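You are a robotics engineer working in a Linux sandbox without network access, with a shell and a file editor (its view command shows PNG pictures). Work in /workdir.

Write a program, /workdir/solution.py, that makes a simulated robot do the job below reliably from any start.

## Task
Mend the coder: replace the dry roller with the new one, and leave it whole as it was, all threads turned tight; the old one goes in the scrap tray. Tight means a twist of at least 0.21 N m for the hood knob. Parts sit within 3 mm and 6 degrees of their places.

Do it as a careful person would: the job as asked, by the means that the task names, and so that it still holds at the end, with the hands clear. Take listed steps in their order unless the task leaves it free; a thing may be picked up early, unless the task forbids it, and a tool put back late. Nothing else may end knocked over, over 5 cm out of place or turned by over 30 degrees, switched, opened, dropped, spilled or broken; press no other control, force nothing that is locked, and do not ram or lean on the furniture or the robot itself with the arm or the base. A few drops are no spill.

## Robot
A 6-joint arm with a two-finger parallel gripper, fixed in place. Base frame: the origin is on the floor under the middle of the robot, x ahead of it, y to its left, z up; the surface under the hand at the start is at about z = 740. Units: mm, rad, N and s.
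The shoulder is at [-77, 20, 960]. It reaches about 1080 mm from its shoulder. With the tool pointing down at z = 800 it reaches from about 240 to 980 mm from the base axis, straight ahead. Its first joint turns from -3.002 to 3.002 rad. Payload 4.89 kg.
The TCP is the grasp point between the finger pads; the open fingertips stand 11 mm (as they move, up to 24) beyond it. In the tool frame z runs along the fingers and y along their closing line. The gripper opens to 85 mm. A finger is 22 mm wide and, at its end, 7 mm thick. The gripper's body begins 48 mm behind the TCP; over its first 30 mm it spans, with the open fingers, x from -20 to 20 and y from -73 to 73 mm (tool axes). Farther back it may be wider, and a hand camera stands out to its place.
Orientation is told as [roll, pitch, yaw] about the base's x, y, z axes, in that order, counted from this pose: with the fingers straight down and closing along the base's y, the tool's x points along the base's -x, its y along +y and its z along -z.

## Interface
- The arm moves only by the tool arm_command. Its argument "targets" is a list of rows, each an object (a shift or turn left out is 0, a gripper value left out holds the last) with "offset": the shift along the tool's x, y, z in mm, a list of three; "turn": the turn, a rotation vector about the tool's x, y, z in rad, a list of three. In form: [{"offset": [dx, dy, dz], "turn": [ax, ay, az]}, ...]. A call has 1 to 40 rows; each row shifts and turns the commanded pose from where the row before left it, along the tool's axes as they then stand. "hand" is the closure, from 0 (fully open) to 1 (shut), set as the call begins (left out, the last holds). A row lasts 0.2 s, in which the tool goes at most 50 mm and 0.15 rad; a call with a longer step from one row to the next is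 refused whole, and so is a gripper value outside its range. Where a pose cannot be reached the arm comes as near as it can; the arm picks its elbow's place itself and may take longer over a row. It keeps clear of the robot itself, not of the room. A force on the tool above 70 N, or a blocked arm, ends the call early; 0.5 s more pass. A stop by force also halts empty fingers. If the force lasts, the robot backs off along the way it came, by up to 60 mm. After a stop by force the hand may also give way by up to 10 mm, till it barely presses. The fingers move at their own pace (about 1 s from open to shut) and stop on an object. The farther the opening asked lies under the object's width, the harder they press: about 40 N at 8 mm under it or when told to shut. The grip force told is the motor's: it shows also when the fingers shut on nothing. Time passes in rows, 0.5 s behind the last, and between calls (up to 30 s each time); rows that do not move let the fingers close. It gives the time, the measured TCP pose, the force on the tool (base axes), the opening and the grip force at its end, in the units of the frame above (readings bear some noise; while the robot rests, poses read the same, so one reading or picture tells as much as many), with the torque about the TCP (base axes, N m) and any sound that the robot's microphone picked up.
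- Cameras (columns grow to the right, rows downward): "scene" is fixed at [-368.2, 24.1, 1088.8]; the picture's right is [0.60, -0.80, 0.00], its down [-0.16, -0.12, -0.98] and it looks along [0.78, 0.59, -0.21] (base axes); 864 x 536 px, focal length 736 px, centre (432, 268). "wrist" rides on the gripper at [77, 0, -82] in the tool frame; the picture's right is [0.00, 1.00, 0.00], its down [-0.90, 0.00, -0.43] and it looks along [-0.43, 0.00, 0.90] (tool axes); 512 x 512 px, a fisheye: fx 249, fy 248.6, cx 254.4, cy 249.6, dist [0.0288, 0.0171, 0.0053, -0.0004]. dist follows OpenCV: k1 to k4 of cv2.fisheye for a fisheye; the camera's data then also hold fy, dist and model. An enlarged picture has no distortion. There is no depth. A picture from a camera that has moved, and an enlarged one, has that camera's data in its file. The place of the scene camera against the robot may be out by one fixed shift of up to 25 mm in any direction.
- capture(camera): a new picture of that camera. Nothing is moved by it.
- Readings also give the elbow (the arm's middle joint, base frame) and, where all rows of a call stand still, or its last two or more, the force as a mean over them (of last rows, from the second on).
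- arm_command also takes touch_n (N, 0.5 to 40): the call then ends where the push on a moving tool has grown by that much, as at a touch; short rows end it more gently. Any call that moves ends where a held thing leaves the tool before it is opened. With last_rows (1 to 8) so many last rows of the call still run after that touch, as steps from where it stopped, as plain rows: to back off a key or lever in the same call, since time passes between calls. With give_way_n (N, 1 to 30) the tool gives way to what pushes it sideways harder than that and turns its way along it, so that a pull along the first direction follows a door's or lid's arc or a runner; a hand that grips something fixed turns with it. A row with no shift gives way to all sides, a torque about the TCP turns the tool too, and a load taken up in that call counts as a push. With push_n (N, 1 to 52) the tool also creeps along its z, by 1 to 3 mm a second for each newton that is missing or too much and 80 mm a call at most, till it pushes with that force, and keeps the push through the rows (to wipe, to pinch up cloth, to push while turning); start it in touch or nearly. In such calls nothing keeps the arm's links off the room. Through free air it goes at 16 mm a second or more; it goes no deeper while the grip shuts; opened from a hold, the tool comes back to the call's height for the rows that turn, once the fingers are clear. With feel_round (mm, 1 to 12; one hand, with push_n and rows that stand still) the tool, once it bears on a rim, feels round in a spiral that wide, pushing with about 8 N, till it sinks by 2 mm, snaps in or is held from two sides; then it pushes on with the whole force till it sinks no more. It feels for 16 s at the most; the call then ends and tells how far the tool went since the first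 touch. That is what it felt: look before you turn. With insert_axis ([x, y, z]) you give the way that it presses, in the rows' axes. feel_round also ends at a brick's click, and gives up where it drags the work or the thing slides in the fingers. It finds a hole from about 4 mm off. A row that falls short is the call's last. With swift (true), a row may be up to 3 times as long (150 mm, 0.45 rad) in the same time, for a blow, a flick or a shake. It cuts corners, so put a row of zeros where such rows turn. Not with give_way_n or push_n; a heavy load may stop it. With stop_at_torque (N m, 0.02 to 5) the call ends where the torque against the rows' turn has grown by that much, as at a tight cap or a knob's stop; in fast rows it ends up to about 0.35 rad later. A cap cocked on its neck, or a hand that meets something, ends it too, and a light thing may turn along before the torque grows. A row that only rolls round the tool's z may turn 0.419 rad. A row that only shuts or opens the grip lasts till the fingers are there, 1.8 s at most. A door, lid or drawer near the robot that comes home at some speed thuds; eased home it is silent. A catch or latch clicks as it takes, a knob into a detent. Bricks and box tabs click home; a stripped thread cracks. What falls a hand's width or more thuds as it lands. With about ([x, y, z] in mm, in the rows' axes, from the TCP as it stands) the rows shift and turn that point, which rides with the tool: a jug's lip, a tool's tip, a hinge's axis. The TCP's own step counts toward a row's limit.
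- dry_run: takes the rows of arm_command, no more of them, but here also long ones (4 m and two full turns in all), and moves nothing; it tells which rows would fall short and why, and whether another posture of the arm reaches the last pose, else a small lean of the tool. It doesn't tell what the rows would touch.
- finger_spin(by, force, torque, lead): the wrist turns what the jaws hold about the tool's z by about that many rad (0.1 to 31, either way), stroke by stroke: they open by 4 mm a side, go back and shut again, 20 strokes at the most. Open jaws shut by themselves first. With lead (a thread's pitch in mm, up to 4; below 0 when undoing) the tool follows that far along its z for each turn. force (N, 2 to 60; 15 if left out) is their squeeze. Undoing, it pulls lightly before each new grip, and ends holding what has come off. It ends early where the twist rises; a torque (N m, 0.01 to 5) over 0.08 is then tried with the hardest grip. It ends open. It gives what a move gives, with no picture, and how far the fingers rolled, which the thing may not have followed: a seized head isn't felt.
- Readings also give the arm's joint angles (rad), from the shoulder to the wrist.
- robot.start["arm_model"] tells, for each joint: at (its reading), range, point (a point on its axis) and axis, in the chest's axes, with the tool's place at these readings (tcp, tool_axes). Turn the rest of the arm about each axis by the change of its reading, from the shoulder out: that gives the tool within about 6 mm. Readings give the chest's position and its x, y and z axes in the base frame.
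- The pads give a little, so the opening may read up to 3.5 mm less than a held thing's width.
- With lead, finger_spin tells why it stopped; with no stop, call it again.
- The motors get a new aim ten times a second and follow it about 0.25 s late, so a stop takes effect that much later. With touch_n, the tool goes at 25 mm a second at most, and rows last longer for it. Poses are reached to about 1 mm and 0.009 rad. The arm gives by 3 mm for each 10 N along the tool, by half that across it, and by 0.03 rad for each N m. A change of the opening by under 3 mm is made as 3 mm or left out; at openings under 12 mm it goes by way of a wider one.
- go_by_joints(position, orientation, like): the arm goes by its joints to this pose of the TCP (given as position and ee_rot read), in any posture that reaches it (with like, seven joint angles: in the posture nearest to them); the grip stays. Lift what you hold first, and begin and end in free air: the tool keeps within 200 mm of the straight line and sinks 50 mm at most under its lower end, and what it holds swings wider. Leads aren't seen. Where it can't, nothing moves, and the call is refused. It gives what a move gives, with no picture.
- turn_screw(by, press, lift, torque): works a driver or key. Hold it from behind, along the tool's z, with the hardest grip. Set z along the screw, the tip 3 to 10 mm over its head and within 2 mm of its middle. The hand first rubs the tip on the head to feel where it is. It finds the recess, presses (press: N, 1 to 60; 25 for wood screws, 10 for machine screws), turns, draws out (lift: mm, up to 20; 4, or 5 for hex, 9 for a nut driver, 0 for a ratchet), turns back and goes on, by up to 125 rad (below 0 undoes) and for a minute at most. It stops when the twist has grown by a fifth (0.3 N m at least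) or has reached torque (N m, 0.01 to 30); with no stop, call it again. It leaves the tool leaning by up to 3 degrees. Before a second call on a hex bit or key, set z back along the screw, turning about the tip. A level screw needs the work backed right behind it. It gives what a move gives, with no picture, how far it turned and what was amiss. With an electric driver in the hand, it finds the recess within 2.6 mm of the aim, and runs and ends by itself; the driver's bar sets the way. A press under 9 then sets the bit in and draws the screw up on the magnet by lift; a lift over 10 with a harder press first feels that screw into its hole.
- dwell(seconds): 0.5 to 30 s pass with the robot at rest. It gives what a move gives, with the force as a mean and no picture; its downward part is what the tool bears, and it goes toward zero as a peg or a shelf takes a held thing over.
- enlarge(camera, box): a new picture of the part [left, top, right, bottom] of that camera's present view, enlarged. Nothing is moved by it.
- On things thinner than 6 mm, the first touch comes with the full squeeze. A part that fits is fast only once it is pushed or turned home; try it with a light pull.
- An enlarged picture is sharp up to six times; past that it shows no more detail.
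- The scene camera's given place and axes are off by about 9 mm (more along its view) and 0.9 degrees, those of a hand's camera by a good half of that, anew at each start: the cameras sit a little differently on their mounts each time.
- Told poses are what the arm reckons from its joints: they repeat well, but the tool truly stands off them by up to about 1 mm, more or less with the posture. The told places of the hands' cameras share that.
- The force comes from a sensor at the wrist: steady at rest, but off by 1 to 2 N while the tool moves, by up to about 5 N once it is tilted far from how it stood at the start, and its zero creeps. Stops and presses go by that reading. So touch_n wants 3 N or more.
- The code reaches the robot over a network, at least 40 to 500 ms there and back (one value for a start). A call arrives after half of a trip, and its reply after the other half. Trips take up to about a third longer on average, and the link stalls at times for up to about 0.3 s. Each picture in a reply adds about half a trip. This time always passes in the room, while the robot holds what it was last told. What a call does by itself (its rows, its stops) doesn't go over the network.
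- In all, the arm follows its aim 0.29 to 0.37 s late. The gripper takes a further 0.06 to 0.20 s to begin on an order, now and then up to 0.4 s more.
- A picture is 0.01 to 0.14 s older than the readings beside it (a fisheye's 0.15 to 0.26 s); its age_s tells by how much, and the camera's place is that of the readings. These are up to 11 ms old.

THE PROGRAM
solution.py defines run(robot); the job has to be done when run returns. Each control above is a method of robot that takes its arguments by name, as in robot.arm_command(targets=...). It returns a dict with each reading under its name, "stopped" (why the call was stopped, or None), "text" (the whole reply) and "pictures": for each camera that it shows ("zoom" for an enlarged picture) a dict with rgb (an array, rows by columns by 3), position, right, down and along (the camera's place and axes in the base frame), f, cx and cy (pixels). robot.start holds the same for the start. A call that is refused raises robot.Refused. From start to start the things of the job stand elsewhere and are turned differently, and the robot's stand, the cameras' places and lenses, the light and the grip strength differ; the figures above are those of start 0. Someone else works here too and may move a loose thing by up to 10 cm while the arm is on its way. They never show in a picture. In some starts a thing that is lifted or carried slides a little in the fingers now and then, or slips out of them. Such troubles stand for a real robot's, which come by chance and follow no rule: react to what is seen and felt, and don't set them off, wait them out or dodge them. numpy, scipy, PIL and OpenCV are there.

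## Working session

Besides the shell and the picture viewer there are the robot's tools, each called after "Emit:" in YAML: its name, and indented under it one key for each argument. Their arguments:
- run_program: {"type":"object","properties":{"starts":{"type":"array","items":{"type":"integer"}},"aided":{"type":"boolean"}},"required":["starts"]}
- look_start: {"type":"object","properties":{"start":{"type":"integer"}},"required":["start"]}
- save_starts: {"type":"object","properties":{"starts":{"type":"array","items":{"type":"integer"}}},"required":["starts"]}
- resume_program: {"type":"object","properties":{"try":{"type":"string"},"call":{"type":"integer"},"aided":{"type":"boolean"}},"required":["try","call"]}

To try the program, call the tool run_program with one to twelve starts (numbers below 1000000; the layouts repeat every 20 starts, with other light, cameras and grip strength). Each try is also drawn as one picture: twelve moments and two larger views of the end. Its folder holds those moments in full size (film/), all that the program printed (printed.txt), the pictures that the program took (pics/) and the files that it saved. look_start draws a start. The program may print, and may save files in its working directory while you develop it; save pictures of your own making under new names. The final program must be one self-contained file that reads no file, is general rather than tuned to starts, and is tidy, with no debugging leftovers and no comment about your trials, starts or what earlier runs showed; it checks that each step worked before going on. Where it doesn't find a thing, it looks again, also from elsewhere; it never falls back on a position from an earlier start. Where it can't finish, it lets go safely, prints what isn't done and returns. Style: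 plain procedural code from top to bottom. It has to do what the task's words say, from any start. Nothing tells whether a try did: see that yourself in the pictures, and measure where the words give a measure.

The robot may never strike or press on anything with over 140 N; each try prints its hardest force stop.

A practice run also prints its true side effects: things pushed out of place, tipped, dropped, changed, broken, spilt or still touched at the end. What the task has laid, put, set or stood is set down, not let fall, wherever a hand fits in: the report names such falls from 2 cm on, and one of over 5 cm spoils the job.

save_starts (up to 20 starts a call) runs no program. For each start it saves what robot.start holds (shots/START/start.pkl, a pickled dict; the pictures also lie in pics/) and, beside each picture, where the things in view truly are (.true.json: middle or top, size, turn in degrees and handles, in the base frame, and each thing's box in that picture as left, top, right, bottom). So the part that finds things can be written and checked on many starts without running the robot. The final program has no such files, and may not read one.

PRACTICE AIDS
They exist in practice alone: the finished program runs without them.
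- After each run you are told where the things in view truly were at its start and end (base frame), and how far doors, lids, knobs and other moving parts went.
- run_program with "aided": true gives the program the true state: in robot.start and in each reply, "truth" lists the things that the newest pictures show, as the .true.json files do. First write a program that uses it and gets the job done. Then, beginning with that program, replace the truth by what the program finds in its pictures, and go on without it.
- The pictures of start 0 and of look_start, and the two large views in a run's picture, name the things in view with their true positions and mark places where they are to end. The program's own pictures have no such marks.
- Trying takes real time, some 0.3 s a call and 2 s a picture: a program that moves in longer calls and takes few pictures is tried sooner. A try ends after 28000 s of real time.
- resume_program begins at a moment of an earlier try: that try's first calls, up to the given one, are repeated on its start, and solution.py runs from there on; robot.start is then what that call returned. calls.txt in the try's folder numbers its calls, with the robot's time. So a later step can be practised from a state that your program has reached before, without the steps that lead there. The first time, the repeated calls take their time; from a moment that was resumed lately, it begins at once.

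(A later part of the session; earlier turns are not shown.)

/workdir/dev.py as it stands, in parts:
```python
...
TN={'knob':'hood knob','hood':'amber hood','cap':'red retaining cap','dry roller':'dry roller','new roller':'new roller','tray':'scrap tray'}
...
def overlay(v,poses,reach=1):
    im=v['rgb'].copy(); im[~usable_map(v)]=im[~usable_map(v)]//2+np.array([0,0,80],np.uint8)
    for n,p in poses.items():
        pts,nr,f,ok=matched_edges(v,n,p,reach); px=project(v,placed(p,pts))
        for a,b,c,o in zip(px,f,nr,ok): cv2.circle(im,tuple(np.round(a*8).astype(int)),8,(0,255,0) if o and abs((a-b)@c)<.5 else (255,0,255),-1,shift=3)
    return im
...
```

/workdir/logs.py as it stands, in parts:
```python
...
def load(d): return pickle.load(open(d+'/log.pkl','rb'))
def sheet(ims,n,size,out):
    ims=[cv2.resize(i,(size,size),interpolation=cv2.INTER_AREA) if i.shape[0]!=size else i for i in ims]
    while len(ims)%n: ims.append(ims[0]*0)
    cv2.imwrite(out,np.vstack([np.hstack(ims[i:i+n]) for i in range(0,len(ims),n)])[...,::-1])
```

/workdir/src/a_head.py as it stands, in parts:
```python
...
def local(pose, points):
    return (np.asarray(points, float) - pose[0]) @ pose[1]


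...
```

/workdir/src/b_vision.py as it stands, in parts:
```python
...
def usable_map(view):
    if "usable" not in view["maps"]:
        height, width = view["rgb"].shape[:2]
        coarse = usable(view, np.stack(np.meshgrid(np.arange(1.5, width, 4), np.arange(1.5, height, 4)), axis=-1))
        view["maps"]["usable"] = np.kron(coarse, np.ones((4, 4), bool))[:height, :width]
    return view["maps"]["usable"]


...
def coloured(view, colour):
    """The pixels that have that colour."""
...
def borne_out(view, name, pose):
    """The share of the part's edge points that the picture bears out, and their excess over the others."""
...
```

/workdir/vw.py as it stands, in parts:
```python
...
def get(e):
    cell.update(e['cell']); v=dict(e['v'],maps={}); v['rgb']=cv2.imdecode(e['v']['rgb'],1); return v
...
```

```bash
cd /workdir; cat src/a_head.py src/b_vision.py
```

```text
"""Replace the dry ink roller of the carton coder.

Knob, hood and cap come off and wait on the bench, the dry roller goes into the
scrap tray, the new roller goes on, and the coder is closed and screwed tight.
Every part is found by fitting its shape to pictures of the wrist camera: before
it is gripped, while it is held and after it has been put in place. A step that
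goes wrong raises RuntimeError and is begun again with a fresh look.

Units are mm, rad and N. A pose is a pair (middle, rotation matrix). The hand is
aimed by its angles: the yaw, the lean about the fingers' closing line and the
roll of that line out of the level. The coder's frame has its origin on the bench
under the hood's middle, x toward the knob and y toward the leaflet behind it.
"""
import itertools

import cv2
import numpy as np
from scipy.spatial.transform import Rotation

UP = np.array([0.0, 0.0, 1.0])
FINGERS_DOWN = np.diag([-1.0, 1.0, -1.0])
STILL = {"offset": [0, 0, 0]}

TRAVEL_HEIGHT = 185     # of the TCP over the bench
SURVEY_HEIGHT = 310     # the fingers clear the leaflet
CODER_HEIGHT = 115      # of the bare stud, with some air
NEAREST = 350           # to the robot's middle that the hand hovers
GOOD_FIT = 0.65         # share of a part's outline that a picture has to bear out
LEAN_RANGE = (-0.55, 1.0)
THREAD_PITCH = 1.25
THREAD_LENGTH = 7       # from where the knob rests on the stud to where it is tight
TIGHT = 0.35            # N m at the wrist, well over the 0.21 asked for
ATTEMPTS = 14

cell = {}


# ---------------------------------------------------------------- geometry

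def turned(vector):
    return Rotation.from_rotvec(vector).as_matrix()


def unit(vector):
    return vector / np.maximum(np.linalg.norm(vector, axis=-1, keepdims=True), 1e-9)


def wrapped(angle):
    return (angle + np.pi) % (2 * np.pi) - np.pi


def heading(vector):
    return np.arctan2(vector[1], vector[0])


def apart(a, b):
    """The distance between two points as seen from above."""
    return np.hypot(a[0] - b[0], a[1] - b[1])


def at_height(point, height):
    return np.array([point[0], point[1], cell["bench"] + height])


def placed(pose, points):
    return pose[0] + np.asarray(points, float) @ pose[1].T


def local(pose, points):
    return (np.asarray(points, float) - pose[0]) @ pose[1]


def swung(axes, line, which=2):
    """The axes turned the shortest way till their z, or another of them, runs along this line."""
    axis = axes[:, which]
    way = unit(line) * np.sign(line @ axis)
    return turned(unit(np.cross(axis, way)) * np.arccos(min(1, way @ axis))) @ axes


def tool_axes(yaw, lean, roll=0):
    return Rotation.from_euler("ZXY", [yaw, roll, lean]).as_matrix() @ FINGERS_DOWN


def tool_pose(reading):
    axes = Rotation.from_euler("xyz", reading["ee_rot"]).as_matrix() @ FINGERS_DOWN
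    return np.array(reading["position"], float), axes


def finger_reach(opening):
    """How far the fingertips stand beyond the TCP."""
    return np.sqrt(57 ** 2 - (opening / 2 - 6) ** 2) - 33


# ---------------------------------------------------------------- the parts

def ring(radius, z, count=40):
    a = np.linspace(0, 2 * np.pi, count, endpoint=False)
    return np.column_stack([radius * np.cos(a), radius * np.sin(a), np.full(count, z)])


def lathe(*profile):
    return np.vstack([ring(radius, z) for radius, z in profile])


def block(xs, ys, zs):
    return np.array(list(itertools.product(xs, ys, zs)), float)


def knob_pieces():
    """The neck, and the five-lobed head as convex wedges."""
    edges = np.radians([-24, -16, -8, 0, 8, 16, 24, 32, 40, 48])
    pieces = [lathe((9, -12), (9, -2.3))]
    for lobe in np.arange(5) * 2 * np.pi / 5:
        for wedge in (edges[:7], edges[6:8], edges[7:9], edges[8:]):
            rim = [[(r - inset) * np.cos(a + lobe), (r - inset) * np.sin(a + lobe), z]
                   for a, r in zip(wedge, 15.5 + 1.6 * np.cos(5 * wedge))
                   for inset, z in ((1.2, -2.3), (0, -1.1), (0, 10.8), (1.2, 12))]
            pieces.append(np.array(rim + [[0, 0, -2.3], [0, 0, 12]]))
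    return pieces


def hood_pieces():
    """The top, the two sides and the one end wall."""
    xs, ys, zs = np.linspace(-56, 56, 9), np.linspace(-28, 28, 5), (-30, 0, 30)
    return [block(xs, ys, (30,)), block(xs, (-28, -25), zs), block(xs, (25, 28), zs), block((53, 56), ys, zs)]


def attitudes(tilts, headings, spins=(0,)):
    """Rotation matrices for all these angles, given in degrees."""
    return list(Rotation.from_euler("ZYZ", list(itertools.product(headings, tilts, spins)), degrees=True).as_matrix())


# pieces: convex solids about the part's middle.
# marks: flat spots as (outline, the way it faces, 1 if deeper in the part's colour or -1 if not of it).
# rests: the ways it can lie on the level. leans: further ways, against other things.
# slack: how far an edge may lie off in a picture.
# grip: how far beyond the TCP its middle is held.
# seat: its middle's place in the coder's frame.
# entry: how far over the seat it is clear of spindle and stud.
ROLLER = dict(
    pieces=[lathe((17.5, -15), (18, -14.5), (18, 14.5), (17.5, 15))],
    marks=[(lathe((9, 15), (9, 16)), UP, -1), (lathe((9, -15), (9, -16)), -UP, -1)],
    rests=attitudes([0], [0]) + attitudes([90], range(0, 180, 20)),
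    width=36, height=32, radius=18, slack=0.6, grip=17, seat=(-6, 0, 58), entry=49)
PARTS = {
    "knob": dict(
        colour="black", pieces=knob_pieces(), marks=[(ring(5.1, -12), -UP, 1)],
        rests=attitudes([0, 180], [0, 24, 48]) + attitudes([52, 90], range(0, 360, 20), [36]),
        width=32, height=24, radius=17, slack=0.6, grip=18, seat=(36, 0, 108), entry=20),
    "hood": dict(
        colour="amber", pieces=hood_pieces(),
        marks=[(ring(4.2, 30) + [36, 0, 0], UP, -1), (ring(4.2, 27) + [36, 0, 0], -UP, -1)],
        rests=attitudes([0, 180], range(0, 360, 10)) + attitudes([90], range(0, 360, 10), [0, 90, 180, 270]),
        leans=list(Rotation.random(2500, 0).as_matrix()),
        width=56, height=60, radius=63, slack=0.9, grip=12, seat=(0, 0, 66), entry=80),
    "cap": dict(
        colour="red", pieces=[lathe((10.6, -7), (11, -6.6), (11, 5.8), (9.9, 7))],
        marks=[(ring(3.1, -6.4), -UP, -1)],
        rests=attitudes([0, 180], [0]) + attitudes([90], range(0, 360, 20)),
        width=22, height=14, radius=11, slack=0.6, grip=19, seat=(-6, 0, 82), entry=16),
    "dry roller": dict(ROLLER, colour="grey"),
    "new roller": dict(ROLLER, colour="black"),
    "tray": dict(
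        colour="yellow", marks=[], rests=attitudes([0], range(0, 180, 10)),
        pieces=[np.vstack([ring(radius, z, 16) + corner for radius, z in ((9.5, 15), (6, -12.5), (1, -15))
                           for corner in block((-55.5, 55.5), (-40.5, 40.5), (0,))])],
        width=100, height=30, radius=80, slack=2.2),
}


# What stands on the bench in the coder's frame, as (x range, y range, top).
BASE = (-88, 82), (-50, 50), 36
MOTOR = (10, 42), (50, 105), 34
WHEEL_AND_SPINDLE = (-72, 12), (-22, 22), 89
STUD = (30, 42), (-6, 6), 108
# The same about the tray's middle.
TRAY_WALLS = [((-65, -59), (-50, 50), 15), ((59, 65), (-50, 50), 15),
              ((-65, 65), (-50, -44), 15), ((-65, 65), (44, 50), 15)]


def corners_of(name, pose):
    return placed(pose, np.vstack(PARTS[name]["pieces"] + [mark for mark, _, _ in PARTS[name]["marks"]]))


def underside(name, pose):
    return corners_of(name, pose)[:, 2].min()


def breadth(name, pose, way):
    return np.ptp(corners_of(name, pose) @ way)


def tilt(pose):
    return np.arccos(np.clip(pose[1][2, 2], -1, 1))


def seat_pose(name):
    return placed(cell["coder"], PARTS[name]["seat"]), cell["coder"][1]


def on_seat(name, pose):
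    if name == "tray":
        return False
    return apart(pose[0], seat_pose(name)[0]) < 4 and pose[0][2] < seat_pose(name)[0][2] + 12 and tilt(pose) < 0.2


def in_tray(point, tray):
    return (np.abs(local(tray, point)) < [55, 40, 22]).all()


def gap(points, frame, blocks):
    """How near the points come to these blocks, below zero if one lies inside."""
    x, y, z = local(frame, points).T
    return min(np.max([left - x, x - right, front - y, y - back, z - top], axis=0).min()
               for (left, right), (front, back), top in blocks)


def sunk(name, pose):
    """How deep a part with this pose would lie in the bench or in the coder."""
    points = np.vstack([corners_of(name, pose), pose[0]])
    in_coder = -gap(points, cell["coder"], [BASE, MOTOR]) if "coder" in cell else 0
    return max(0, cell["bench"] - points[:, 2].min(), in_coder)


# ---------------------------------------------------------------- pictures

def as_view(picture, reading=None):
    """A picture with its camera; a wrist picture also notes how the hand stood."""
    view = dict(picture, axes=np.column_stack([picture["right"], picture["down"], picture["along"]]), maps={})
    if reading is not None:
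        view["tool"] = tool_pose(reading)
        view["opening"] = reading["gripper_width"]
    return view


def camera_pose(view, mount=None):
    if "tool" not in view:
        return view["position"], view["axes"]
    mount = cell["mount"] if mount is None else mount
    return view["position"] + view["axes"] @ mount[:3], view["axes"] @ turned(mount[3:])


def fisheye_radius(view, angle):
    return angle * np.polyval([*view["dist"][::-1], 1], angle ** 2)


def project(view, points, mount=None):
    q = local(camera_pose(view, mount), points)
    if view.get("model") == "fisheye":
        spread = np.maximum(np.hypot(q[..., 0], q[..., 1]), 1e-9)
        scale = fisheye_radius(view, np.arctan2(spread, q[..., 2])) / spread
    else:
        scale = 1 / np.maximum(q[..., 2], 5)
    focal, centre = [view["f"], view.get("fy", view["f"])], [view["cx"] - 0.5, view["cy"] - 0.5]
    return q[..., :2] * scale[..., None] * focal + centre


def rays(view, pixels):
    q = (np.asarray(pixels, float) - [view["cx"] - 0.5, view["cy"] - 0.5]) / [view["f"], view.get("fy", view["f"])]
    depth = np.ones(q.shape[:-1])
    if view.get("model") == "fisheye":
        radius = np.maximum(np.linalg.norm(q, axis=-1), 1e-9)
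        angles = np.linspace(0, 1.5, 300)
        depth = radius / np.tan(np.interp(radius, fisheye_radius(view, angles), angles))
    return unit(np.concatenate([q, depth[..., None]], axis=-1)) @ camera_pose(view)[1].T


def on_level(view, pixels, z):
    eye, way = camera_pose(view)[0], rays(view, pixels)
    return eye + way * ((z - eye[2]) / np.minimum(way[..., 2], -0.02))[..., None]


def sampled(image, pixels):
    pixels = pixels.astype(np.float32)
    return cv2.remap(image, pixels[..., 0], pixels[..., 1], cv2.INTER_LINEAR, borderMode=cv2.BORDER_REPLICATE)


def disc(radius):
    return cv2.getStructuringElement(cv2.MORPH_ELLIPSE, (2 * int(radius) + 1,) * 2)


def usable(view, pixels):
    """Which pixels lie in the picture and show something other than the hand."""
    height, width = view["rgb"].shape[:2]
    good = (pixels > 3).all(axis=-1) & (pixels < [width - 4, height - 4]).all(axis=-1)
    if "tool" not in view:
        return good
    way = rays(view, pixels)
    if view.get("model") == "fisheye":
        good &= way @ view["axes"][:, 2] > 0.47
    eye, way = local(view["tool"], camera_pose(view)[0]), way @ view["tool"][1]
    half, tip = view["opening"] / 2, finger_reach(view["opening"])
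    for x in (20, 12, 0, -12):
        hit = eye + way * ((x - eye[0]) / np.minimum(way[..., 0], -1e-3))[..., None]
        side, back = np.abs(hit[..., 1]), tip - hit[..., 2]
        inner = np.interp(back, [0, 36, tip + 44, tip + 51, tip + 52], [half - 1, half - 1, 12, 9, 0])
        outer = half + 10 + np.maximum(back - 15, 0)
        good &= ~((back > (36 if x == 20 else -2)) & (side >= inner) & (side < outer))
    return good


def usable_map(view):
    if "usable" not in view["maps"]:
        height, width = view["rgb"].shape[:2]
        coarse = usable(view, np.stack(np.meshgrid(np.arange(1.5, width, 4), np.arange(1.5, height, 4)), axis=-1))
        view["maps"]["usable"] = np.kron(coarse, np.ones((4, 4), bool))[:height, :width]
    return view["maps"]["usable"]


def bench_colour(view):
    some = view["rgb"][::4, ::4][usable_map(view)[::4, ::4]].astype(np.float32)
    pale = some[some.min(axis=1) >= np.minimum(0.7 * some.max(axis=1), np.percentile(some.min(axis=1), 95))]
    return np.maximum(np.median(pale[pale[:, 1] >= 0.75 * np.percentile(pale[:, 1], 90)], axis=0), 1)


def balanced(view):
    """The red, green and blue of the picture, each scaled so that the bench is about 1."""
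    if "balanced" not in view["maps"]:
        white = cell["white"] if "tool" in view else bench_colour(view)
        view["maps"]["balanced"] = np.moveaxis(cv2.GaussianBlur(view["rgb"] / white, (0, 0), 1.0), -1, 0)
    return view["maps"]["balanced"]


def shade(view, colour):
    """A picture that steps up at the edge of a thing of that colour."""
    if colour not in view["maps"]:
        red, green, blue = balanced(view)
        view["maps"][colour] = {
            "black": lambda: -np.max([red, green, blue], axis=0),
            "grey": lambda: -2.5 * np.minimum(np.abs((red - blue) / (red + 0.05) - 0.14), 0.2),
            "red": lambda: red - green,
            "amber": lambda: 1.6 * red - 1.4 * green - 0.2 * blue,
            "yellow": lambda: (red + green) / 2 - blue}[colour]()
    return view["maps"][colour]


def coloured(view, colour):
    """The pixels that have that colour."""
    if ("is", colour) not in view["maps"]:
        red, green, blue = balanced(view)
        warm, yellow = (red - green) / (red + 0.05), (green - blue) / (red + 0.05)
        view["maps"]["is", colour] = usable_map(view) & {
            "black": (red < 0.45) & (np.abs(red - blue) < 0.12),
            "grey": (green > 0.3) & (warm + yellow > 0.06) & (warm + yellow < 0.3),
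            "red": (warm > 0.4) & (yellow < 0.13),
            "amber": (warm > 0.13) & (yellow > 0.2 * warm) & (yellow < 1.7 * warm),
            "yellow": (warm < 0.35) & (yellow > 0.27) & (yellow > 1.3 * warm)}[colour]
    return view["maps"]["is", colour]


def bare_bench(view):
    """The pixels of the largest light patch that is crossed by no edge."""
    if "bare" not in view["maps"]:
        light = np.log([cv2.GaussianBlur(channel, (0, 0), 1.0) + 0.05 for channel in balanced(view)])
        slope = np.hypot(*np.gradient(light, axis=(1, 2))).max(axis=0)
        plain = (slope < 0.014) & usable_map(view) & (balanced(view).min(axis=0) > 0.45)
        plain = cv2.morphologyEx(plain.astype(np.uint8), cv2.MORPH_OPEN, disc(2))
        _, labels, stats, _ = cv2.connectedComponentsWithStats(plain, connectivity=4)
        view["maps"]["bare"] = labels == 1 + np.argmax(np.append(stats[1:, cv2.CC_STAT_AREA], 0))
    return view["maps"]["bare"]


def from_above(view, mask, z):
    """A grid of points 2 mm apart on that level, and the mask as it falls on them."""
    steps = np.arange(-500.0, 501, 2)
    x, y = np.meshgrid(view["position"][0] + steps, view["position"][1] + steps, indexing="ij")
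    grid = np.stack([x, y, np.full_like(x, z)], axis=-1)
    return grid, sampled(mask.astype(np.uint8), project(view, grid))


def patches(view, name, z):
    """Points on that level where the picture has a patch of about the part's colour and size."""
    part = PARTS[name]
    grid, mask = from_above(view, coloured(view, part["colour"]), z)
    mask = cv2.morphologyEx(mask, cv2.MORPH_CLOSE, disc(part["width"] / 12))
    for outline in cv2.findContours(mask, cv2.RETR_LIST, cv2.CHAIN_APPROX_SIMPLE)[0]:
        if cv2.contourArea(outline) < part["radius"] ** 2 / 2:
            cv2.fillPoly(mask, [outline], 1)
    depth, found = 2 * cv2.distanceTransform(mask, cv2.DIST_L2, 5), []
    for least in np.array([0.25, 0.4]) * min(part["width"], part["height"] + 12):
        count, labels = cv2.connectedComponents((depth > least).astype(np.uint8))
        for core in (grid[labels == label] for label in range(1, count)):
            middle = core.mean(axis=0)
            if np.ptp(core, axis=0).max() < 3.2 * part["radius"] and all(apart(middle, other) > 5 for other in found):
                found.append(middle)
    return found


# ---------------------------------------------------------------- fitting shapes to pictures

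def drawn(view, name, pose):
    """The pixels that the part would colour, and the outlines of its pieces and marks."""
    part = PARTS[name]
    eye = local(pose, camera_pose(view)[0])
    marks = [(mark, sense) for mark, facing, sense in part["marks"] if unit(eye - mark.mean(axis=0)) @ facing > 0.4]
    shapes, senses = zip(*[(piece, 0) for piece in part["pieces"]], *marks)
    pixels = np.clip(project(view, placed(pose, np.vstack(shapes))), -4000, 4000)
    image, outlines = np.zeros(view["rgb"].shape[:2], np.uint8), []
    for shape, sense, corners in zip(shapes, senses, np.split(pixels, np.cumsum([len(shape) for shape in shapes]))):
        order = cv2.convexHull(corners.astype(np.float32), returnPoints=False)[:, 0]
        outlines.append((shape[order], corners[order], sense))
        cv2.fillConvexPoly(image, np.round(corners[order] * 8).astype(np.int32), 0 if sense < 0 else 255, shift=3)
    return image, outlines


def edge_points(view, name, pose):
    """Points of the part that should lie on an edge, with the picture's direction out of its colour."""
    image, outlines = drawn(view, name, pose)
    points, normals, on_mark = [], [], []
    for corners, pixels, sense in outlines:
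        steps = np.roll(pixels, -1, axis=0) - pixels
        ends = np.concatenate([[0], np.cumsum(np.linalg.norm(steps, axis=1))])
        along = np.arange(2, ends[-1], max(5, ends[-1] / 200))
        side = np.searchsorted(ends, along, side="right") - 1
        share = ((along - ends[side]) / (ends[side + 1] - ends[side]))[:, None]
        points.append(corners[side] * (1 - share) + np.roll(corners, -1, axis=0)[side] * share)
        normals.append(unit(steps[side]) @ [[0, -1], [1, 0]] * (sense or 1))
        on_mark.append(np.full(len(side), sense != 0))
    points, normals, on_mark = np.vstack(points), np.vstack(normals), np.concatenate(on_mark)
    if len(points) == 0:
        return points, normals
    pixels = project(view, placed(pose, points))
    outside = on_mark | (sampled(image, (pixels + 2.2 * normals)[None])[0] == 0)
    keep = np.flatnonzero(outside & usable(view, pixels) & usable(view, pixels + 4 * normals))
    keep = keep[np.unique(pixels[keep] // 4, axis=0, return_index=True)[1]]
    return points[keep], normals[keep]


def likeliest(view, name, guesses, reach, count):
    """So many of the guesses as lie best on the picture's edges, each once it is shifted by up to reach."""
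    coarse = 0.5 + PARTS[name]["radius"] / 18
    step = max(1, coarse * view["f"] / np.linalg.norm(guesses[0][0] - view["position"]))
    blurred = cv2.GaussianBlur(shade(view, PARTS[name]["colour"]), (0, 0), 0.7 * step)
    slope = np.dstack(np.gradient(blurred)[::-1]) * step
    slope = (slope / np.maximum(np.linalg.norm(slope, axis=-1, keepdims=True), 0.08)).astype(np.float32)
    offsets = step * np.arange(-int(reach / coarse), int(reach / coarse) + 1)
    shifts, rated = np.array(list(itertools.product(offsets, offsets))), []
    for pose in guesses:
        points, normals = edge_points(view, name, pose)
        if len(points) >= 12:
            pixels = project(view, placed(pose, points))
            scores = -np.einsum("spk,pk->s", sampled(slope, pixels + shifts[:, None]), normals) / (len(points) + 15)
            middle = on_level(view, project(view, pose[0]) + shifts[scores.argmax()], pose[0][2])
            rated.append((scores.max(), (middle, pose[1])))
    return [pose for _, pose in sorted(rated, key=lambda pair: -pair[0])[:count]]


def matched_edges(view, name, pose, reach):
    """The part's edge points, their normals in mm per pixel, and where and whether the picture has that edge."""
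    points, normals = edge_points(view, name, pose)
    if len(points) == 0:
        return points, normals, normals, np.zeros(0, bool)
    pixels = project(view, placed(pose, points))
    per_mm = view["f"] / np.linalg.norm(placed(pose, points) - view["position"], axis=1, keepdims=True)
    span = int(np.clip(reach * per_mm.mean(), 2, 60)) + 2
    offsets = np.arange(-span, span + 1)
    profile = sampled(shade(view, PARTS[name]["colour"]), pixels[:, None] + offsets[:, None] * normals[:, None])
    drop = profile[:, :-2] - profile[:, 2:]
    peak = (drop[:, 1:-1] >= drop[:, :-2]) & (drop[:, 1:-1] > drop[:, 2:])
    merit = drop[:, 1:-1] * peak * np.exp(-(offsets[2:-2] / span) ** 2)
    best, rows = merit.argmax(axis=1) + 1, np.arange(len(points))
    before, at, after = drop[rows, best - 1], drop[rows, best], drop[rows, best + 1]
    nudge = np.clip(0.5 * (after - before) / np.maximum(2 * at - before - after, 1e-6), -0.5, 0.5)
    return points, normals / per_mm, pixels + (offsets[best + 1] + nudge)[:, None] * normals, merit.max(axis=1) > 0.025


def fit(views, poses, play, reaches, axes=np.eye(3), mount_play=(1e-4,) * 6):
    """Move the named parts, and if allowed the camera on its mount, till the edges match.

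    play is how far a part is expected to be off, along and about the given axes; reaches is
    how far edges are looked for, round by round. Gives the poses and the mount.
    """
    names = list(poses)
    spread = np.concatenate([play] * len(names) + [mount_play])
    x = np.zeros(len(spread))

    def pose_at(x, name):
        step = x[6 * names.index(name):][:6]
        return poses[name][0] + axes @ step[:3], turned(axes @ step[3:]) @ poses[name][1]

    def misses(x, edges):
        return np.concatenate([
            np.sum((project(view, placed(pose_at(x, name), points), cell["mount"] + x[-6:]) - found) * normals, axis=1)
            for view, name, (points, normals, found, _) in edges])

    for reach in reaches:
        edges = []
        for view, name in itertools.product(views, names):
            remounted = dict(view, position=view["position"] + view["axes"] @ x[-6:-3],
                             axes=view["axes"] @ turned(x[-3:]))
            edges.append((view, name, matched_edges(remounted, name, pose_at(x, name), reach)))
        trust = np.concatenate([seen * 40 / max(len(seen), 40) for _, _, (*_, seen) in edges])
        miss = misses(x, edges)
        slopes = np.column_stack([(misses(x + step, edges) - miss) * 1e3 if step.max() > 1e-6 else 0 * miss
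                                  for step in np.diag(spread) * 1e-3])
        change = np.zeros(len(x))
        for scale in np.array([1, 0.6, 0.35, 0.25, 0.25]) * reach:
            weight = trust / (1 + ((miss + slopes @ change) / scale) ** 2) ** 2 / max(0.3, scale) ** 2
            change = -np.linalg.solve(slopes.T @ (slopes * weight[:, None]) + np.eye(len(x)),
                                      slopes.T @ (weight * miss) + x / spread)
        x = x + change * spread
    return {name: pose_at(x, name) for name in names}, cell["mount"] + x[-6:]


def borne_out(view, name, pose):
    """The share of the part's edge points that the picture bears out, and their excess over the others."""
    points, normals, found, seen = matched_edges(view, name, pose, PARTS[name]["slack"] + 0.9)
    inside = (drawn(view, name, pose)[0] > 0) & usable_map(view)
    if len(points) < 12 or np.sum(coloured(view, PARTS[name]["colour"]) & inside) < 0.3 * inside.sum():
        return 0.0, -np.inf
    miss = np.abs(np.sum((project(view, placed(pose, points)) - found) * normals, axis=1))
    pixel_size = np.linalg.norm(normals, axis=1, keepdims=True)
    hits = seen & (miss < np.maximum(PARTS[name]["slack"], pixel_size[:, 0]))
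    if name == "hood":      # it is clear, so that its inner edges show as well
        beyond = found + unit(normals) * (2 + 1.5 / pixel_size)
        hits &= sampled(coloured(view, "amber").astype(np.uint8), beyond[None])[0] == 0
    return hits.mean(), hits.sum() - 2 * (~hits).sum()


def best_fit(view, name, guesses, play, reach, axes=np.eye(3), least=GOOD_FIT):
    """The pose that fits the picture best, starting from each of the guesses, or None. A near tie goes to the first."""
    reaches = [r for r in (12, 8, 5, 3, 2, 1, 0.6) if r <= reach]
    poses = [fit([view], {name: guess}, play, reaches, axes)[0][name] for guess in guesses]
    good = []
    for pose in poses:
        share, excess = borne_out(view, name, pose)
        if share > least and sunk(name, pose) < 12:
            good.append((excess + 8 * (pose is poses[0]) - 10 * max(sunk(name, pose), 2), pose))
    return max(good, key=lambda pair: pair[0])[1] if good else None
```

```bash
cd /workdir; cat src/c_motion.py; cat t42.py; cat harness.py; cat drop.py; cat chk.py; cat t25.py
```

```text
# ---------------------------------------------------------------- moving

def hand_pose():
    return tool_pose(cell["reading"])


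def hand_angles():
    """The yaw, the lean and the roll that the hand is aimed at."""
    return Rotation.from_matrix(cell["aim"][1] @ FINGERS_DOWN).as_euler("ZXY")[[0, 2, 1]]


def held_pose():
    hand = hand_pose()
    return placed(hand, cell["hold"][0]), hand[1] @ cell["hold"][1]


def crosswise(axes):
    """Whether a part with these axes in the tool's frame lies with top and bottom toward the fingers."""
    return abs(axes[1, 2]) > 0.7


def hold(name, pose):
    """Note how a part sits in the fingers, which set it square to their closing line."""
    hand = hand_pose()
    axes = hand[1].T @ pose[1]
    if name == "hood" or crosswise(axes):
        axes = swung(axes, np.eye(3)[1], 2 if crosswise(axes) else 1)
    else:
        axes = swung(axes, axes[:, 2] * [1, 0, 1])
    cell["held"], cell["hold"] = name, (local(hand, pose[0]), axes)


def command(call, **arguments):
    """Give the robot an order, and make sure that what was held is still held."""
    reply = cell["reading"] = getattr(cell["robot"], call)(**arguments)
    name = cell["held"]
    if name:
        cell["seen"][name] = held_pose()
        if "left the tool" in reply["text"] or reply["gripper_width"] < cell["span"] - 5:
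            cell["held"], cell["aim"] = None, hand_pose()
            raise RuntimeError(f"the {name} slipped out of the fingers")
    return reply


def wrist_angle(position, yaw):
    """About what the last joint would read with the hand there, if it could turn without end."""
    sweep = wrapped(heading(position - cell["pivot"]) - heading(cell["aim"][0] - cell["pivot"]))
    return cell["reading"]["joint angles"][6] + sweep - (yaw - hand_angles()[0])


def strain(position, yaw):
    """A cost that rises as the last joint nears an end of its range."""
    return 10 * max(0, abs(wrapped(wrist_angle(position, yaw))) - 2.6)


def rows_to(position, angles, longest=45, widest=0.14):
    """Rows along a straight line, turning the way that keeps the last joint within its range."""
    (start, axes), start_angles = cell["aim"], hand_angles()
    turn, wrist = np.append(angles, 0)[:3] - start_angles, wrist_angle(position, angles[0])
    turn[0] += wrist - wrapped(wrist)
    count = 1 + int(max(np.linalg.norm(position - start) / longest, np.linalg.norm(turn) / widest))
    rows = []
    for share in np.arange(1, count + 1) / count:
        following = tool_axes(*(start_angles + share * turn))
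        rows.append({"offset": ((position - start) @ axes / count).tolist(),
                     "turn": Rotation.from_matrix(axes.T @ following).as_rotvec().tolist()})
        axes = following
    return rows


def in_reach(path, angles):
    """Whether the hand can get to each of these points in turn."""
    onward = np.diff(path, axis=0) @ tool_axes(*angles)
    rows = rows_to(path[0], angles, 300, 0.8) + [{"offset": step.tolist()} for step in onward]
    return "would fall short" not in cell["robot"].dry_run(targets=rows)


def move(position, angles=None, longest=45, **options):
    """Go in a straight line. Tells whether a touch that was asked for ended the move."""
    angles = hand_angles() if angles is None else angles
    start, axes = cell["aim"][0], tool_axes(*angles)
    rows = rows_to(position, angles, min(longest, 25) if cell["held"] else longest) + [STILL] * 2
    for first in range(0, len(rows), 40):
        reply = command("arm_command", targets=rows[first:first + 40], **options)
        if reply["stopped"]:
            break
    here, way = hand_pose(), unit(position - start)
    twist = Rotation.from_matrix(here[1] @ axes.T).as_rotvec()
    if "touch_n" in options and "as much as was asked" in (reply["stopped"] or ""):
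        cell["aim"] = start + way * ((here[0] - start) @ way), axes if np.linalg.norm(twist) < 0.03 else here[1]
        return True
    miss = np.linalg.norm(here[0] - position) - 0.02 * np.linalg.norm(position - start)
    if reply["stopped"] or miss > 8 or np.linalg.norm(twist) > 0.06:
        cell["aim"] = here
        raise RuntimeError(f"the arm stopped short ({reply['stopped']})")
    cell["aim"] = position + 0.5 * (here[0] - position), turned(0.4 * twist) @ axes
    return False


def closure(opening):
    return float(np.clip(1 - opening / 85, 0, 1))


def open_width(span):
    """The opening that goes round something so wide. Every third attempt leaves less air, for tight places."""
    return min(85, span + (14 if cell["attempt"] % 3 == 2 else 24))


def set_fingers(opening):
    return command("arm_command", targets=[STILL], hand=closure(opening))["gripper_width"]


def approach(position, angles, **options):
    """Go to a place in the air, or as near to it as the arm reaches."""
    outward, distance = unit((position - cell["pivot"]) * [1, 1, 0]), apart(position, cell["pivot"])
    for nearer in (0, 30, 60, 100, 150, 220, 300, -100):
        goal = position - min(nearer, distance - NEAREST) * outward
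        if in_reach([goal], angles):
            return move(goal, angles, **options)
    raise RuntimeError("the arm does not reach that far")


def aloft(point, height=TRAVEL_HEIGHT):
    """The place over a point where the hand can travel: what it holds clears the coder at any lean."""
    hang = np.linalg.norm(corners_of(cell["held"], cell["hold"]), axis=1).max() if cell["held"] else 0
    return at_height(point, max(height, CODER_HEIGHT + hang))


def rise():
    if cell["aim"][0][2] < aloft(cell["aim"][0])[2] - 5:
        approach(aloft(cell["aim"][0]), hand_angles())


def hover(point, height=TRAVEL_HEIGHT, yaw=None, **options):
    """Go over a point with the fingers down. With each new attempt the camera looks from another side."""
    rise()
    if abs(hand_angles()[1]) > 0.1:
        approach(cell["aim"][0], (hand_angles()[0], 0))
    if yaw is None:
        yaw = cell["facing"] + (0, 0.9, -0.9, 1.8, -1.8)[cell["attempt"] % 5]
    approach(aloft(point, height), (yaw, 0), **options)


def felt_top(name, pose, force=4):
    """The height of a part's top, by a touch of the shut fingers from above."""
    top = pose[0] + UP * (PARTS[name]["height"] / 2 + finger_reach(0))
    move(aloft(top), hand=1.0)
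    if not move(top - 15 * UP, longest=10, touch_n=force):
        raise RuntimeError(f"the fingers do not find the top of the {name}")
    height = hand_pose()[0][2] - finger_reach(0)
    rise()
    return height
import sys,glob,time; A=sys.argv[1:]; sys.argv=['','runs/020_start13']
exec(open('vw.py').read().split("if __name__")[0]); exec(open('src/c_motion.py').read()); exec(open('src/d_look.py').read())
from collections import Counter
from multiprocessing import Pool
def one(d):
    out=[]
    for e in pickle.load(open(d+'/views.pkl','rb')):
        n=e['cell']['held']
        if not n or not e['truth'] or not e['fits'] or e['fits'][0][0]!=n: continue
        t=[t for t in e['truth'] if t['name']==TN[n] and 'centre' in t]
        if not t: continue
        v=get(e); c=np.array(t[0]['centre']); r=e['fits'][-1][3]
        if len(e['fits'])==1 and borne_out(v,n,r)[0]>.85 and np.linalg.norm(r[0]-c)<4: continue
        globals()['hand_pose']=lambda: v['tool']; globals()['close_view']=lambda *a: v; cell['span']=v['opening']
        t0=time.time(); ok=check_hold(); p=held_pose()
        f=lambda p: 'none' if p is None else 'ok' if np.linalg.norm(p[0]-c)<4.5 and (abs(np.degrees(tilt(p))-t[0]['tilt'])<8 or 'roller' in n) else 'BAD'
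        out.append((d[5:],e['n'],n,f(r),f(p if ok else None),round(time.time()-t0,1),local(v['tool'],c).round().tolist()))
    return out
R=sum(Pool(2).map(one,sorted(glob.glob('runs/022_*')+glob.glob('runs/03[0-3]_*')),1),[])
C=Counter(r[2:5] for r in R)
for k in sorted(C): print(k,C[k])
print(max(r[5] for r in R))
for r in R:
    if r[4]!='ok': print(r)


# ======== development harness
import sys,time,pickle,io,warnings; warnings.filterwarnings('ignore',message='Gimbal')
_run=run
TN={'knob':'hood knob','hood':'amber hood','cap':'red retaining cap','dry roller':'dry roller','new roller':'new roller','tray':'scrap tray'}
_log=None; _views=[]; _n=[0]; _tr=[None]
def _p(*a): print(*a,file=_log,flush=True)
def _f(x):
    if isinstance(x,tuple) and len(x)==2 and getattr(x[1],'shape',None)==(3,3): return f"{x[0].round(1)}{np.degrees(Rotation.from_matrix(x[1]).as_euler('ZYZ' if x[1][2,2]<.9999 else 'ZYX')).round(1)}"
    if isinstance(x,dict): return 'view' if 'rgb' in x else str({k:_f(v) for k,v in x.items()})
    if isinstance(x,(list,tuple)): return '['+','.join(_f(v) for v in x[:3])+']'
    if isinstance(x,(float,np.floating)): return f'{x:.2f}'
    if isinstance(x,np.ndarray): return str(x.round(2)) if x.size<7 else 'arr'
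    return str(x)
class _R:
    def __init__(s,r): s.r=r; s.start=r.start; s.Refused=r.Refused
    def __getattr__(s,name):
        def f(**kw):
            r=getattr(s.r,name)(**kw); _n[0]+=1
            if 'position' in r:
                extra=[l for l in r['text'].split('\n') if l.split(':')[0] not in ('time','position','ee_rot','ft_force','mean force','torque','gripper_width','grasp_force','joint angles','elbow','chest position','chest axes',"joints allow a turn about the tool's z of")]
                _p('     ',_n[0],name,{k:(round(v,2) if isinstance(v,float) else v) for k,v in kw.items() if k!='targets'},'t',r['time'],r['position'],r['ee_rot'],'F',r.get('mean force',r['ft_force']),'T',r['torque'],'w',r['gripper_width'],'j7',r['joint angles'][6],[e.replace('the force on the tool changed by as much as was asked; the commanded pose now lies on the row\'s line, as far along as the tool got','TOUCH')[:250] for e in extra] or '')
            elif name=='dry_run':
                if 'would fall short' in r: _p('     ',_n[0],'dry_run short')
            else:
                _tr[0]=r.get('truth')
                _p('     ',_n[0],name,kw.get('box',''),'truth',[(t['name'][:9],t['centre'],t['yaw'],t['tilt']) for t in r.get('truth',[]) if 'centre' in t and t['name']!='leaflet'] or '')
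            return r
        return f
def _trace(name):
    g=globals()[name]
    def f(*a,**k):
        if name not in('best_fit','borne_out','seen_again','check_hold','felt_top','choose_grip','seating_pose','sighted','patches'): _p(name,*[_f(x) for x in a if not callable(x)])
        t=time.time()
        try: r=g(*a,**k)
        except RuntimeError as e: _p('!!',name,e); raise
        if name=='best_fit':
            v=a[0]
            e=[e for e in _views if e['v']['rgb'] is v['rgb']][-1]
            e['fits'].append((a[1],a[2],a[3:],r))
            _p('   fit',e['n'],a[1],len(a[2]),'from',_f(a[2][0]) if a[2] else '','->',_f(r),_f(borne_out(v,a[1],r)[0]) if r else '',f'{time.time()-t:.1f}s')
        elif name=='check_hold': _p('   hold',r,cell['hold'][0].round(1),'lean',round(np.degrees(upright_lean(cell['held'],cell['hold'][1])),1))
        elif name in('felt_top','choose_grip','seating_pose','patches'): _p('  ',name,'->',_f(r) if name!='patches' else [p.round().tolist() for p in r])
        elif name=='measure_coder': _p('   coder',_f(cell['coder']),cell['mount'].round(3))
        return r
    globals()[name]=f
for _name in 'best_fit check_hold felt_top choose_grip seating_pose patches locate take park seat lower_onto put_on take_off scrap measure_coder tighten_knob'.split(): _trace(_name)
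_as_view=as_view
def as_view(picture,reading=None):
    v=_as_view(picture,reading)
    if reading is not None and 'white' in cell: _views.append(dict(n=_n[0],v={k:x for k,x in v.items() if k!='maps'},fits=[],truth=_tr[0],cell={k:cell.get(k) for k in('mount','white','bench','coder','held','hold','facing')}))
    return v
def run(robot):
    global _log
    np.set_printoptions(precision=2,suppress=True,linewidth=200)
    _log=open('log.txt','w')
    try: _run(_R(robot))
    except Exception as e:
        import traceback; _p('!! CRASH',traceback.format_exc()); print('CRASH',repr(e)[:100])
    finally:
        for e in _views: e['v']['rgb']=cv2.imencode('.jpg',e['v']['rgb'],[1,97])[1]
        pickle.dump(_views,open('views.pkl','wb'))


# ======== drop test: lets go of a carried part at random
import random,os
_rnd=random.Random(os.urandom(8)); _drops=[]
DROP={'knob':.25,'hood':.25,'cap':.25,'dry roller':.3,'new roller':.25}; MAXDROPS=3
_ga=_R.__getattr__
def _ga2(s,name):
    f=_ga(s,name)
    def g(**kw):
        n=cell.get('held')
        if name=='arm_command' and n and 'touch_n' not in kw and len(_drops)<MAXDROPS and n not in _drops:
            way=sum(np.linalg.norm(t['offset']) for t in kw['targets'])
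            if way>70 and _rnd.random()<DROP[n]:
                _drops.append(n); k=_rnd.randint(1,max(1,len(kw['targets'])-4)); T=kw['targets']
                f(targets=T[:k])
                f(targets=T[k:k+3],hand=closure(min(85,cell['span']+10)))
                r=f(targets=[STILL],hand=closure(cell['span']-8)); _p('!! DROPPED',n,r['position'])
                return r
        return f(**kw)
    return g
_R.__getattr__=_ga2
import sys,glob,pickle,numpy as np
for d in sorted(glob.glob(f'runs/{sys.argv[1]}_*')):
    W=pickle.load(open(d+'/views.pkl','rb')); last={}; first={}
    for e in W:
        for t in e['truth'] or []:
            if 'centre' in t: last[t['name']]=t; first.setdefault(t['name'],t)
    c=lambda T,n: np.array(T[n]['centre'])
    print(d[5:], *[f"{a[:9]} {(c(last,a)-c(first,b)).round(1).tolist()} t{last[a]['tilt']}" for a,b in (('new roller','dry roller'),('red retaining cap',)*2,('amber hood',)*2,('hood knob',)*2)], 'yaw',last['amber hood']['yaw']-first['amber hood']['yaw'])
import sys,glob; A=sys.argv[1:]; sys.argv=['','runs/020_start13']
exec(open('vw.py').read().split("if __name__")[0]); exec(open('src/c_motion.py').read()); exec(open('src/d_look.py').read())
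ims=[]
for a in A:
    d,k=a.split(':'); e=[e for e in pickle.load(open('runs/'+d+'/views.pkl','rb')) if e['n']==int(k)][0]; v=get(e)
    if e['fits']:
        n,G,_,r=e['fits'][-1]; im=overlay(v,{n:r} if r else {})
    else:
        im=v['rgb'].copy(); b=bare_bench(v); im[b]=im[b]//2+np.array([0,100,0],np.uint8)
    cv2.putText(im,a,(5,25),0,.7,(255,0,0),2); ims.append(im)
sheet(ims,min(len(ims),3),480,'w/a.png')
```

```bash
cd /workdir; cat vw.py; grep -n "hold\|!!" runs/033_start72/log.txt | sed -n 1,80p | cut -c1-200
```

```text
exec(open('/workdir/dev.py').read())
import sys
d=sys.argv[1]; W=pickle.load(open(d+'/views.pkl','rb'))
def get(e):
    cell.update(e['cell']); v=dict(e['v'],maps={}); v['rgb']=cv2.imdecode(e['v']['rgb'],1); return v
if __name__=='__main__':
  want=[int(a) for a in sys.argv[2:]]; ims=[]
  for e in W:
    if e['n'] not in want: continue
    v=get(e)
    if not e['fits']: ims.append(overlay(v,{})); continue
    n,G,a,r=e['fits'][-1]
    if r is None:
        reaches=[x for x in (12,8,5,3,2,1,.6) if x<=a[1]]
        P=[fit([v],{n:g},a[0],reaches,*a[2:3])[0][n] for g in G] or [None]; r=max(P,key=lambda p:borne_out(v,n,p)[0]) if G else None
    im=overlay(v,{n:r} if r else {}); cv2.putText(im,f"{e['n']} {n} {borne_out(v,n,r)[0] if r else 0:.2f} {'' if e['fits'][-1][3] else 'FAILED'}",(5,25),0,.7,(255,0,0),2); ims.append(im)
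  sheet(ims,min(3,len(ims)),512,'w/a.png')
67:   hold True [-0.4  0.1 17.7] lean 0.0
72:   hold True [-0.2 -0.5 17.7] lean 0.0
76:   hold True [-0.1 -0.5 17.6] lean 0.0
80:   hold True [-1.9 -0.3 19.4] lean 0.0
106:!! DROPPED hood [434.7, 669.3, 931.7]
107:!! take the hood slipped out of the fingers
108:!! take_off the hood slipped out of the fingers
147:   hold True [-0.1 -0.3 12.4] lean 0.0
152:   hold True [ 0.  -0.4 12.5] lean 0.0
156:   hold True [-0.2 -0.4 12.6] lean 0.0
160:   hold True [-0.1 -0.3 12.7] lean 0.0
187:   hold True [-0.1 -1.3 19. ] lean 0.0
192:!! DROPPED cap [488.4, 589.9, 926.0]
193:!! lower_onto the cap slipped out of the fingers
194:!! park the cap slipped out of the fingers
195:!! take_off the cap slipped out of the fingers
248:!! DROPPED dry roller [236.8, 697.1, 925.4]
249:!! locate the dry roller slipped out of the fingers
250:!! scrap the dry roller slipped out of the fingers
294:   hold True [-0.5 -0.4 27.2] lean 0.0
298:   hold True [-1.1 -0.5 27.9] lean 0.0
302:   hold True [-1.2 -0.4 28.3] lean 0.0
349:   hold True [ 0.5 -0.  16.1] lean 0.0
355:   hold True [-0.3 -0.7 16.3] lean 0.0
360:   hold True [-0.3 -1.2 16.2] lean 0.0
393:   hold True [ 0.3 -0.9 19.1] lean 0.0
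399:   hold True [-0.8 -0.9 19. ] lean 0.0
404:   hold True [-0.5 -0.6 18.8] lean 0.0
442:   hold True [-11.6  -0.2  17.8] lean 15.0
443:!! seating_pose the hood needs a new grip
444:!! seat the hood needs a new grip
445:!! put_on the hood needs a new grip
451:   hold True [-12.   -0.   17.4] lean 16.0
457:   hold True [-11.7   0.   17.2] lean 15.9
462:   hold True [-11.2  -0.2  16.4] lean 15.0
463:!! lower_onto something is in the way of the hood
464:!! park something is in the way of the hood
473:   hold True [-11.5  -0.2  17.6] lean 14.9
479:   hold True [-11.1  -0.4  17.1] lean 14.8
483:   hold True [-11.1  -0.4  17.1] lean 14.9
484:!! lower_onto something is in the way of the hood
485:!! park something is in the way of the hood
494:   hold True [-11.5  -0.1  18.6] lean 14.7
500:   hold True [-11.8  -0.1  17.8] lean 15.0
505:   hold True [-11.5  -0.3  16.6] lean 15.0
506:!! lower_onto something is in the way of the hood
507:!! park something is in the way of the hood
515:   hold True [-11.6  -0.3  18.1] lean 14.6
521:   hold True [-11.1  -0.4  18. ] lean 14.9
526:   hold True [-10.9  -0.4  17.8] lean 14.6
527:!! lower_onto something is in the way of the hood
528:!! park something is in the way of the hood
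537:   hold True [-10.9  -0.5  17.1] lean 14.9
543:   hold True [-11.   -0.4  17.2] lean 14.9
548:   hold True [-11.1  -0.4  18.1] lean 14.8
549:!! lower_onto something is in the way of the hood
550:!! park something is in the way of the hood
559:   hold True [-10.9  -0.3  18.7] lean 14.9
565:   hold True [-11.6  -0.2  18.9] lean 14.9
570:   hold True [-11.7  -0.2  19.5] lean 15.1
571:!! lower_onto something is in the way of the hood
572:!! park something is in the way of the hood
581:   hold True [-12.4  -0.3  18.9] lean 15.2
587:   hold True [-11.5  -0.2  18.6] lean 15.2
592:   hold True [-11.6  -0.4  18.8] lean 15.2
593:!! lower_onto something is in the way of the hood
594:!! park something is in the way of the hood
603:   hold True [-12.2  -0.2  20.6] lean 15.0
609:   hold True [-12.3  -0.2  19.9] lean 15.0
614:   hold True [-12.9  -0.2  19.9] lean 15.1
615:!! lower_onto something is in the way of the hood
616:!! park something is in the way of the hood
625:   hold True [-12.7  -0.5  19.5] lean 15.3
631:   hold False [-12.7  -0.5  19.5] lean 15.3
636:   hold True [-12.   -0.6  19.8] lean 15.4
637:!! lower_onto something is in the way of the hood
638:!! park something is in the way of the hood
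647:   hold True [-12.8  -0.3  19.9] lean 15.6
653:   hold True [-13.1  -0.3  19.2] lean 16.2
658:   hold True [-12.3  -0.2  20.2] lean 15.5
```

```bash
cd /workdir; cat dev.py | head -40; cat > t43.py <<'E'
import sys,glob,time; A=sys.argv[1:]; sys.argv=['','runs/020_start13']
exec(open('vw.py').read().split("if __name__")[0]); exec(open('src/c_motion.py').read()); exec(open('src/d_look.py').read())
ims=[]
for a in A:
    d,k=a.split(':'); e=[e for e in pickle.load(open('runs/'+d+'/views.pkl','rb')) if e['n']==int(k)][0]; v=get(e)
    n=e['cell']['held']; t=[t for t in e['truth'] if t['name']==TN[n]][0]
    print(a,t, 'hold',e['cell']['hold'][0].round(1), 'true',local(v['tool'],t['centre']).round(1))
    for f in e['fits']:
        r=f[3]; print('  fit',None if r is None else (local(v['tool'],r[0]).round(1),borne_out(v,n,r)))
    r=e['fits'][-1][3]
    ims.append(overlay(v,{n:r} if r else {}))
    m=v['rgb'].copy(); b=coloured(v,'amber'); m[b]=m[b]//2+np.array([0,100,0],np.uint8); m[~usable_map(v)]//=3; ims.append(m)
sheet(ims,2,600,'w/a.png')
E
python t43.py 033_start72:300 022_start20:284
```

```text
import glob,pickle,time
exec(open('/workdir/src/a_head.py').read()); exec(open('/workdir/src/b_vision.py').read())
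from logs import *
np.set_printoptions(precision=2,suppress=True,linewidth=200)
cell['mount']=np.zeros(6); cell['bench']=740.
TN={'knob':'hood knob','hood':'amber hood','cap':'red retaining cap','dry roller':'dry roller','new roller':'new roller','tray':'scrap tray'}
def V(e): return as_view(e['pic'],dict(position=e['pos'],ee_rot=Rotation.from_matrix(e['R']@FINGERS_DOWN).as_euler('xyz'),gripper_width=e['w']))
def T(e,n):
    t=e['truth'][TN[n]]; return np.array(t['centre']),turned(UP*np.radians(t['yaw']))
def overlay(v,poses,reach=1):
    im=v['rgb'].copy(); im[~usable_map(v)]=im[~usable_map(v)]//2+np.array([0,0,80],np.uint8)
    for n,p in poses.items():
        pts,nr,f,ok=matched_edges(v,n,p,reach); px=project(v,placed(p,pts))
        for a,b,c,o in zip(px,f,nr,ok): cv2.circle(im,tuple(np.round(a*8).astype(int)),8,(0,255,0) if o and abs((a-b)@c)<.5 else (255,0,255),-1,shift=3)
    return im
def setup(d,L,M=None):
    cell['mount']=np.zeros(6) if M is None else M[d]; cell['white']=bench_colour(V(L[0])); c=T(L[0],'hood'); cell['coder']=(c[0]*[1,1,0]+UP*740,c[1])
def TT(L,i,n):
    while TN[n] not in L[i]['truth']: i-=1
    p=T(L[i],n)
    return (p[0],p[1]@turned(UP*np.radians(-18))) if n=='knob' else p
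def rv(A,B): return np.degrees(Rotation.from_matrix(B@A.T).as_rotvec())
033_start72:300 {'name': 'amber hood', 'centre': [262.0, 478.0, 888.0], 'size': [112.0, 56.0, 60.0], 'yaw': 0.0, 'tilt': 15, 'foot_top_z': [844.0, 931.0]} hold [ 0.3 -0.1 11.6] true [ 3.1 -0.5 43.2]
  fit None
  fit (array([-11.6,  -0.2,  17.8]), (np.float64(0.7543859649122807), np.int64(15)))
022_start20:284 {'name': 'amber hood', 'centre': [387.0, 601.0, 869.0], 'size': [112.0, 56.0, 60.0], 'yaw': 97.0, 'tilt': 49, 'foot_top_z': [805.0, 933.0]} hold [ 0.2 -0.7 55.6] true [19.  -4.1 56.2]
  fit None
  fit (array([ 3.4,  0.1, 38. ]), (np.float64(0.59), np.int64(-23)))
```

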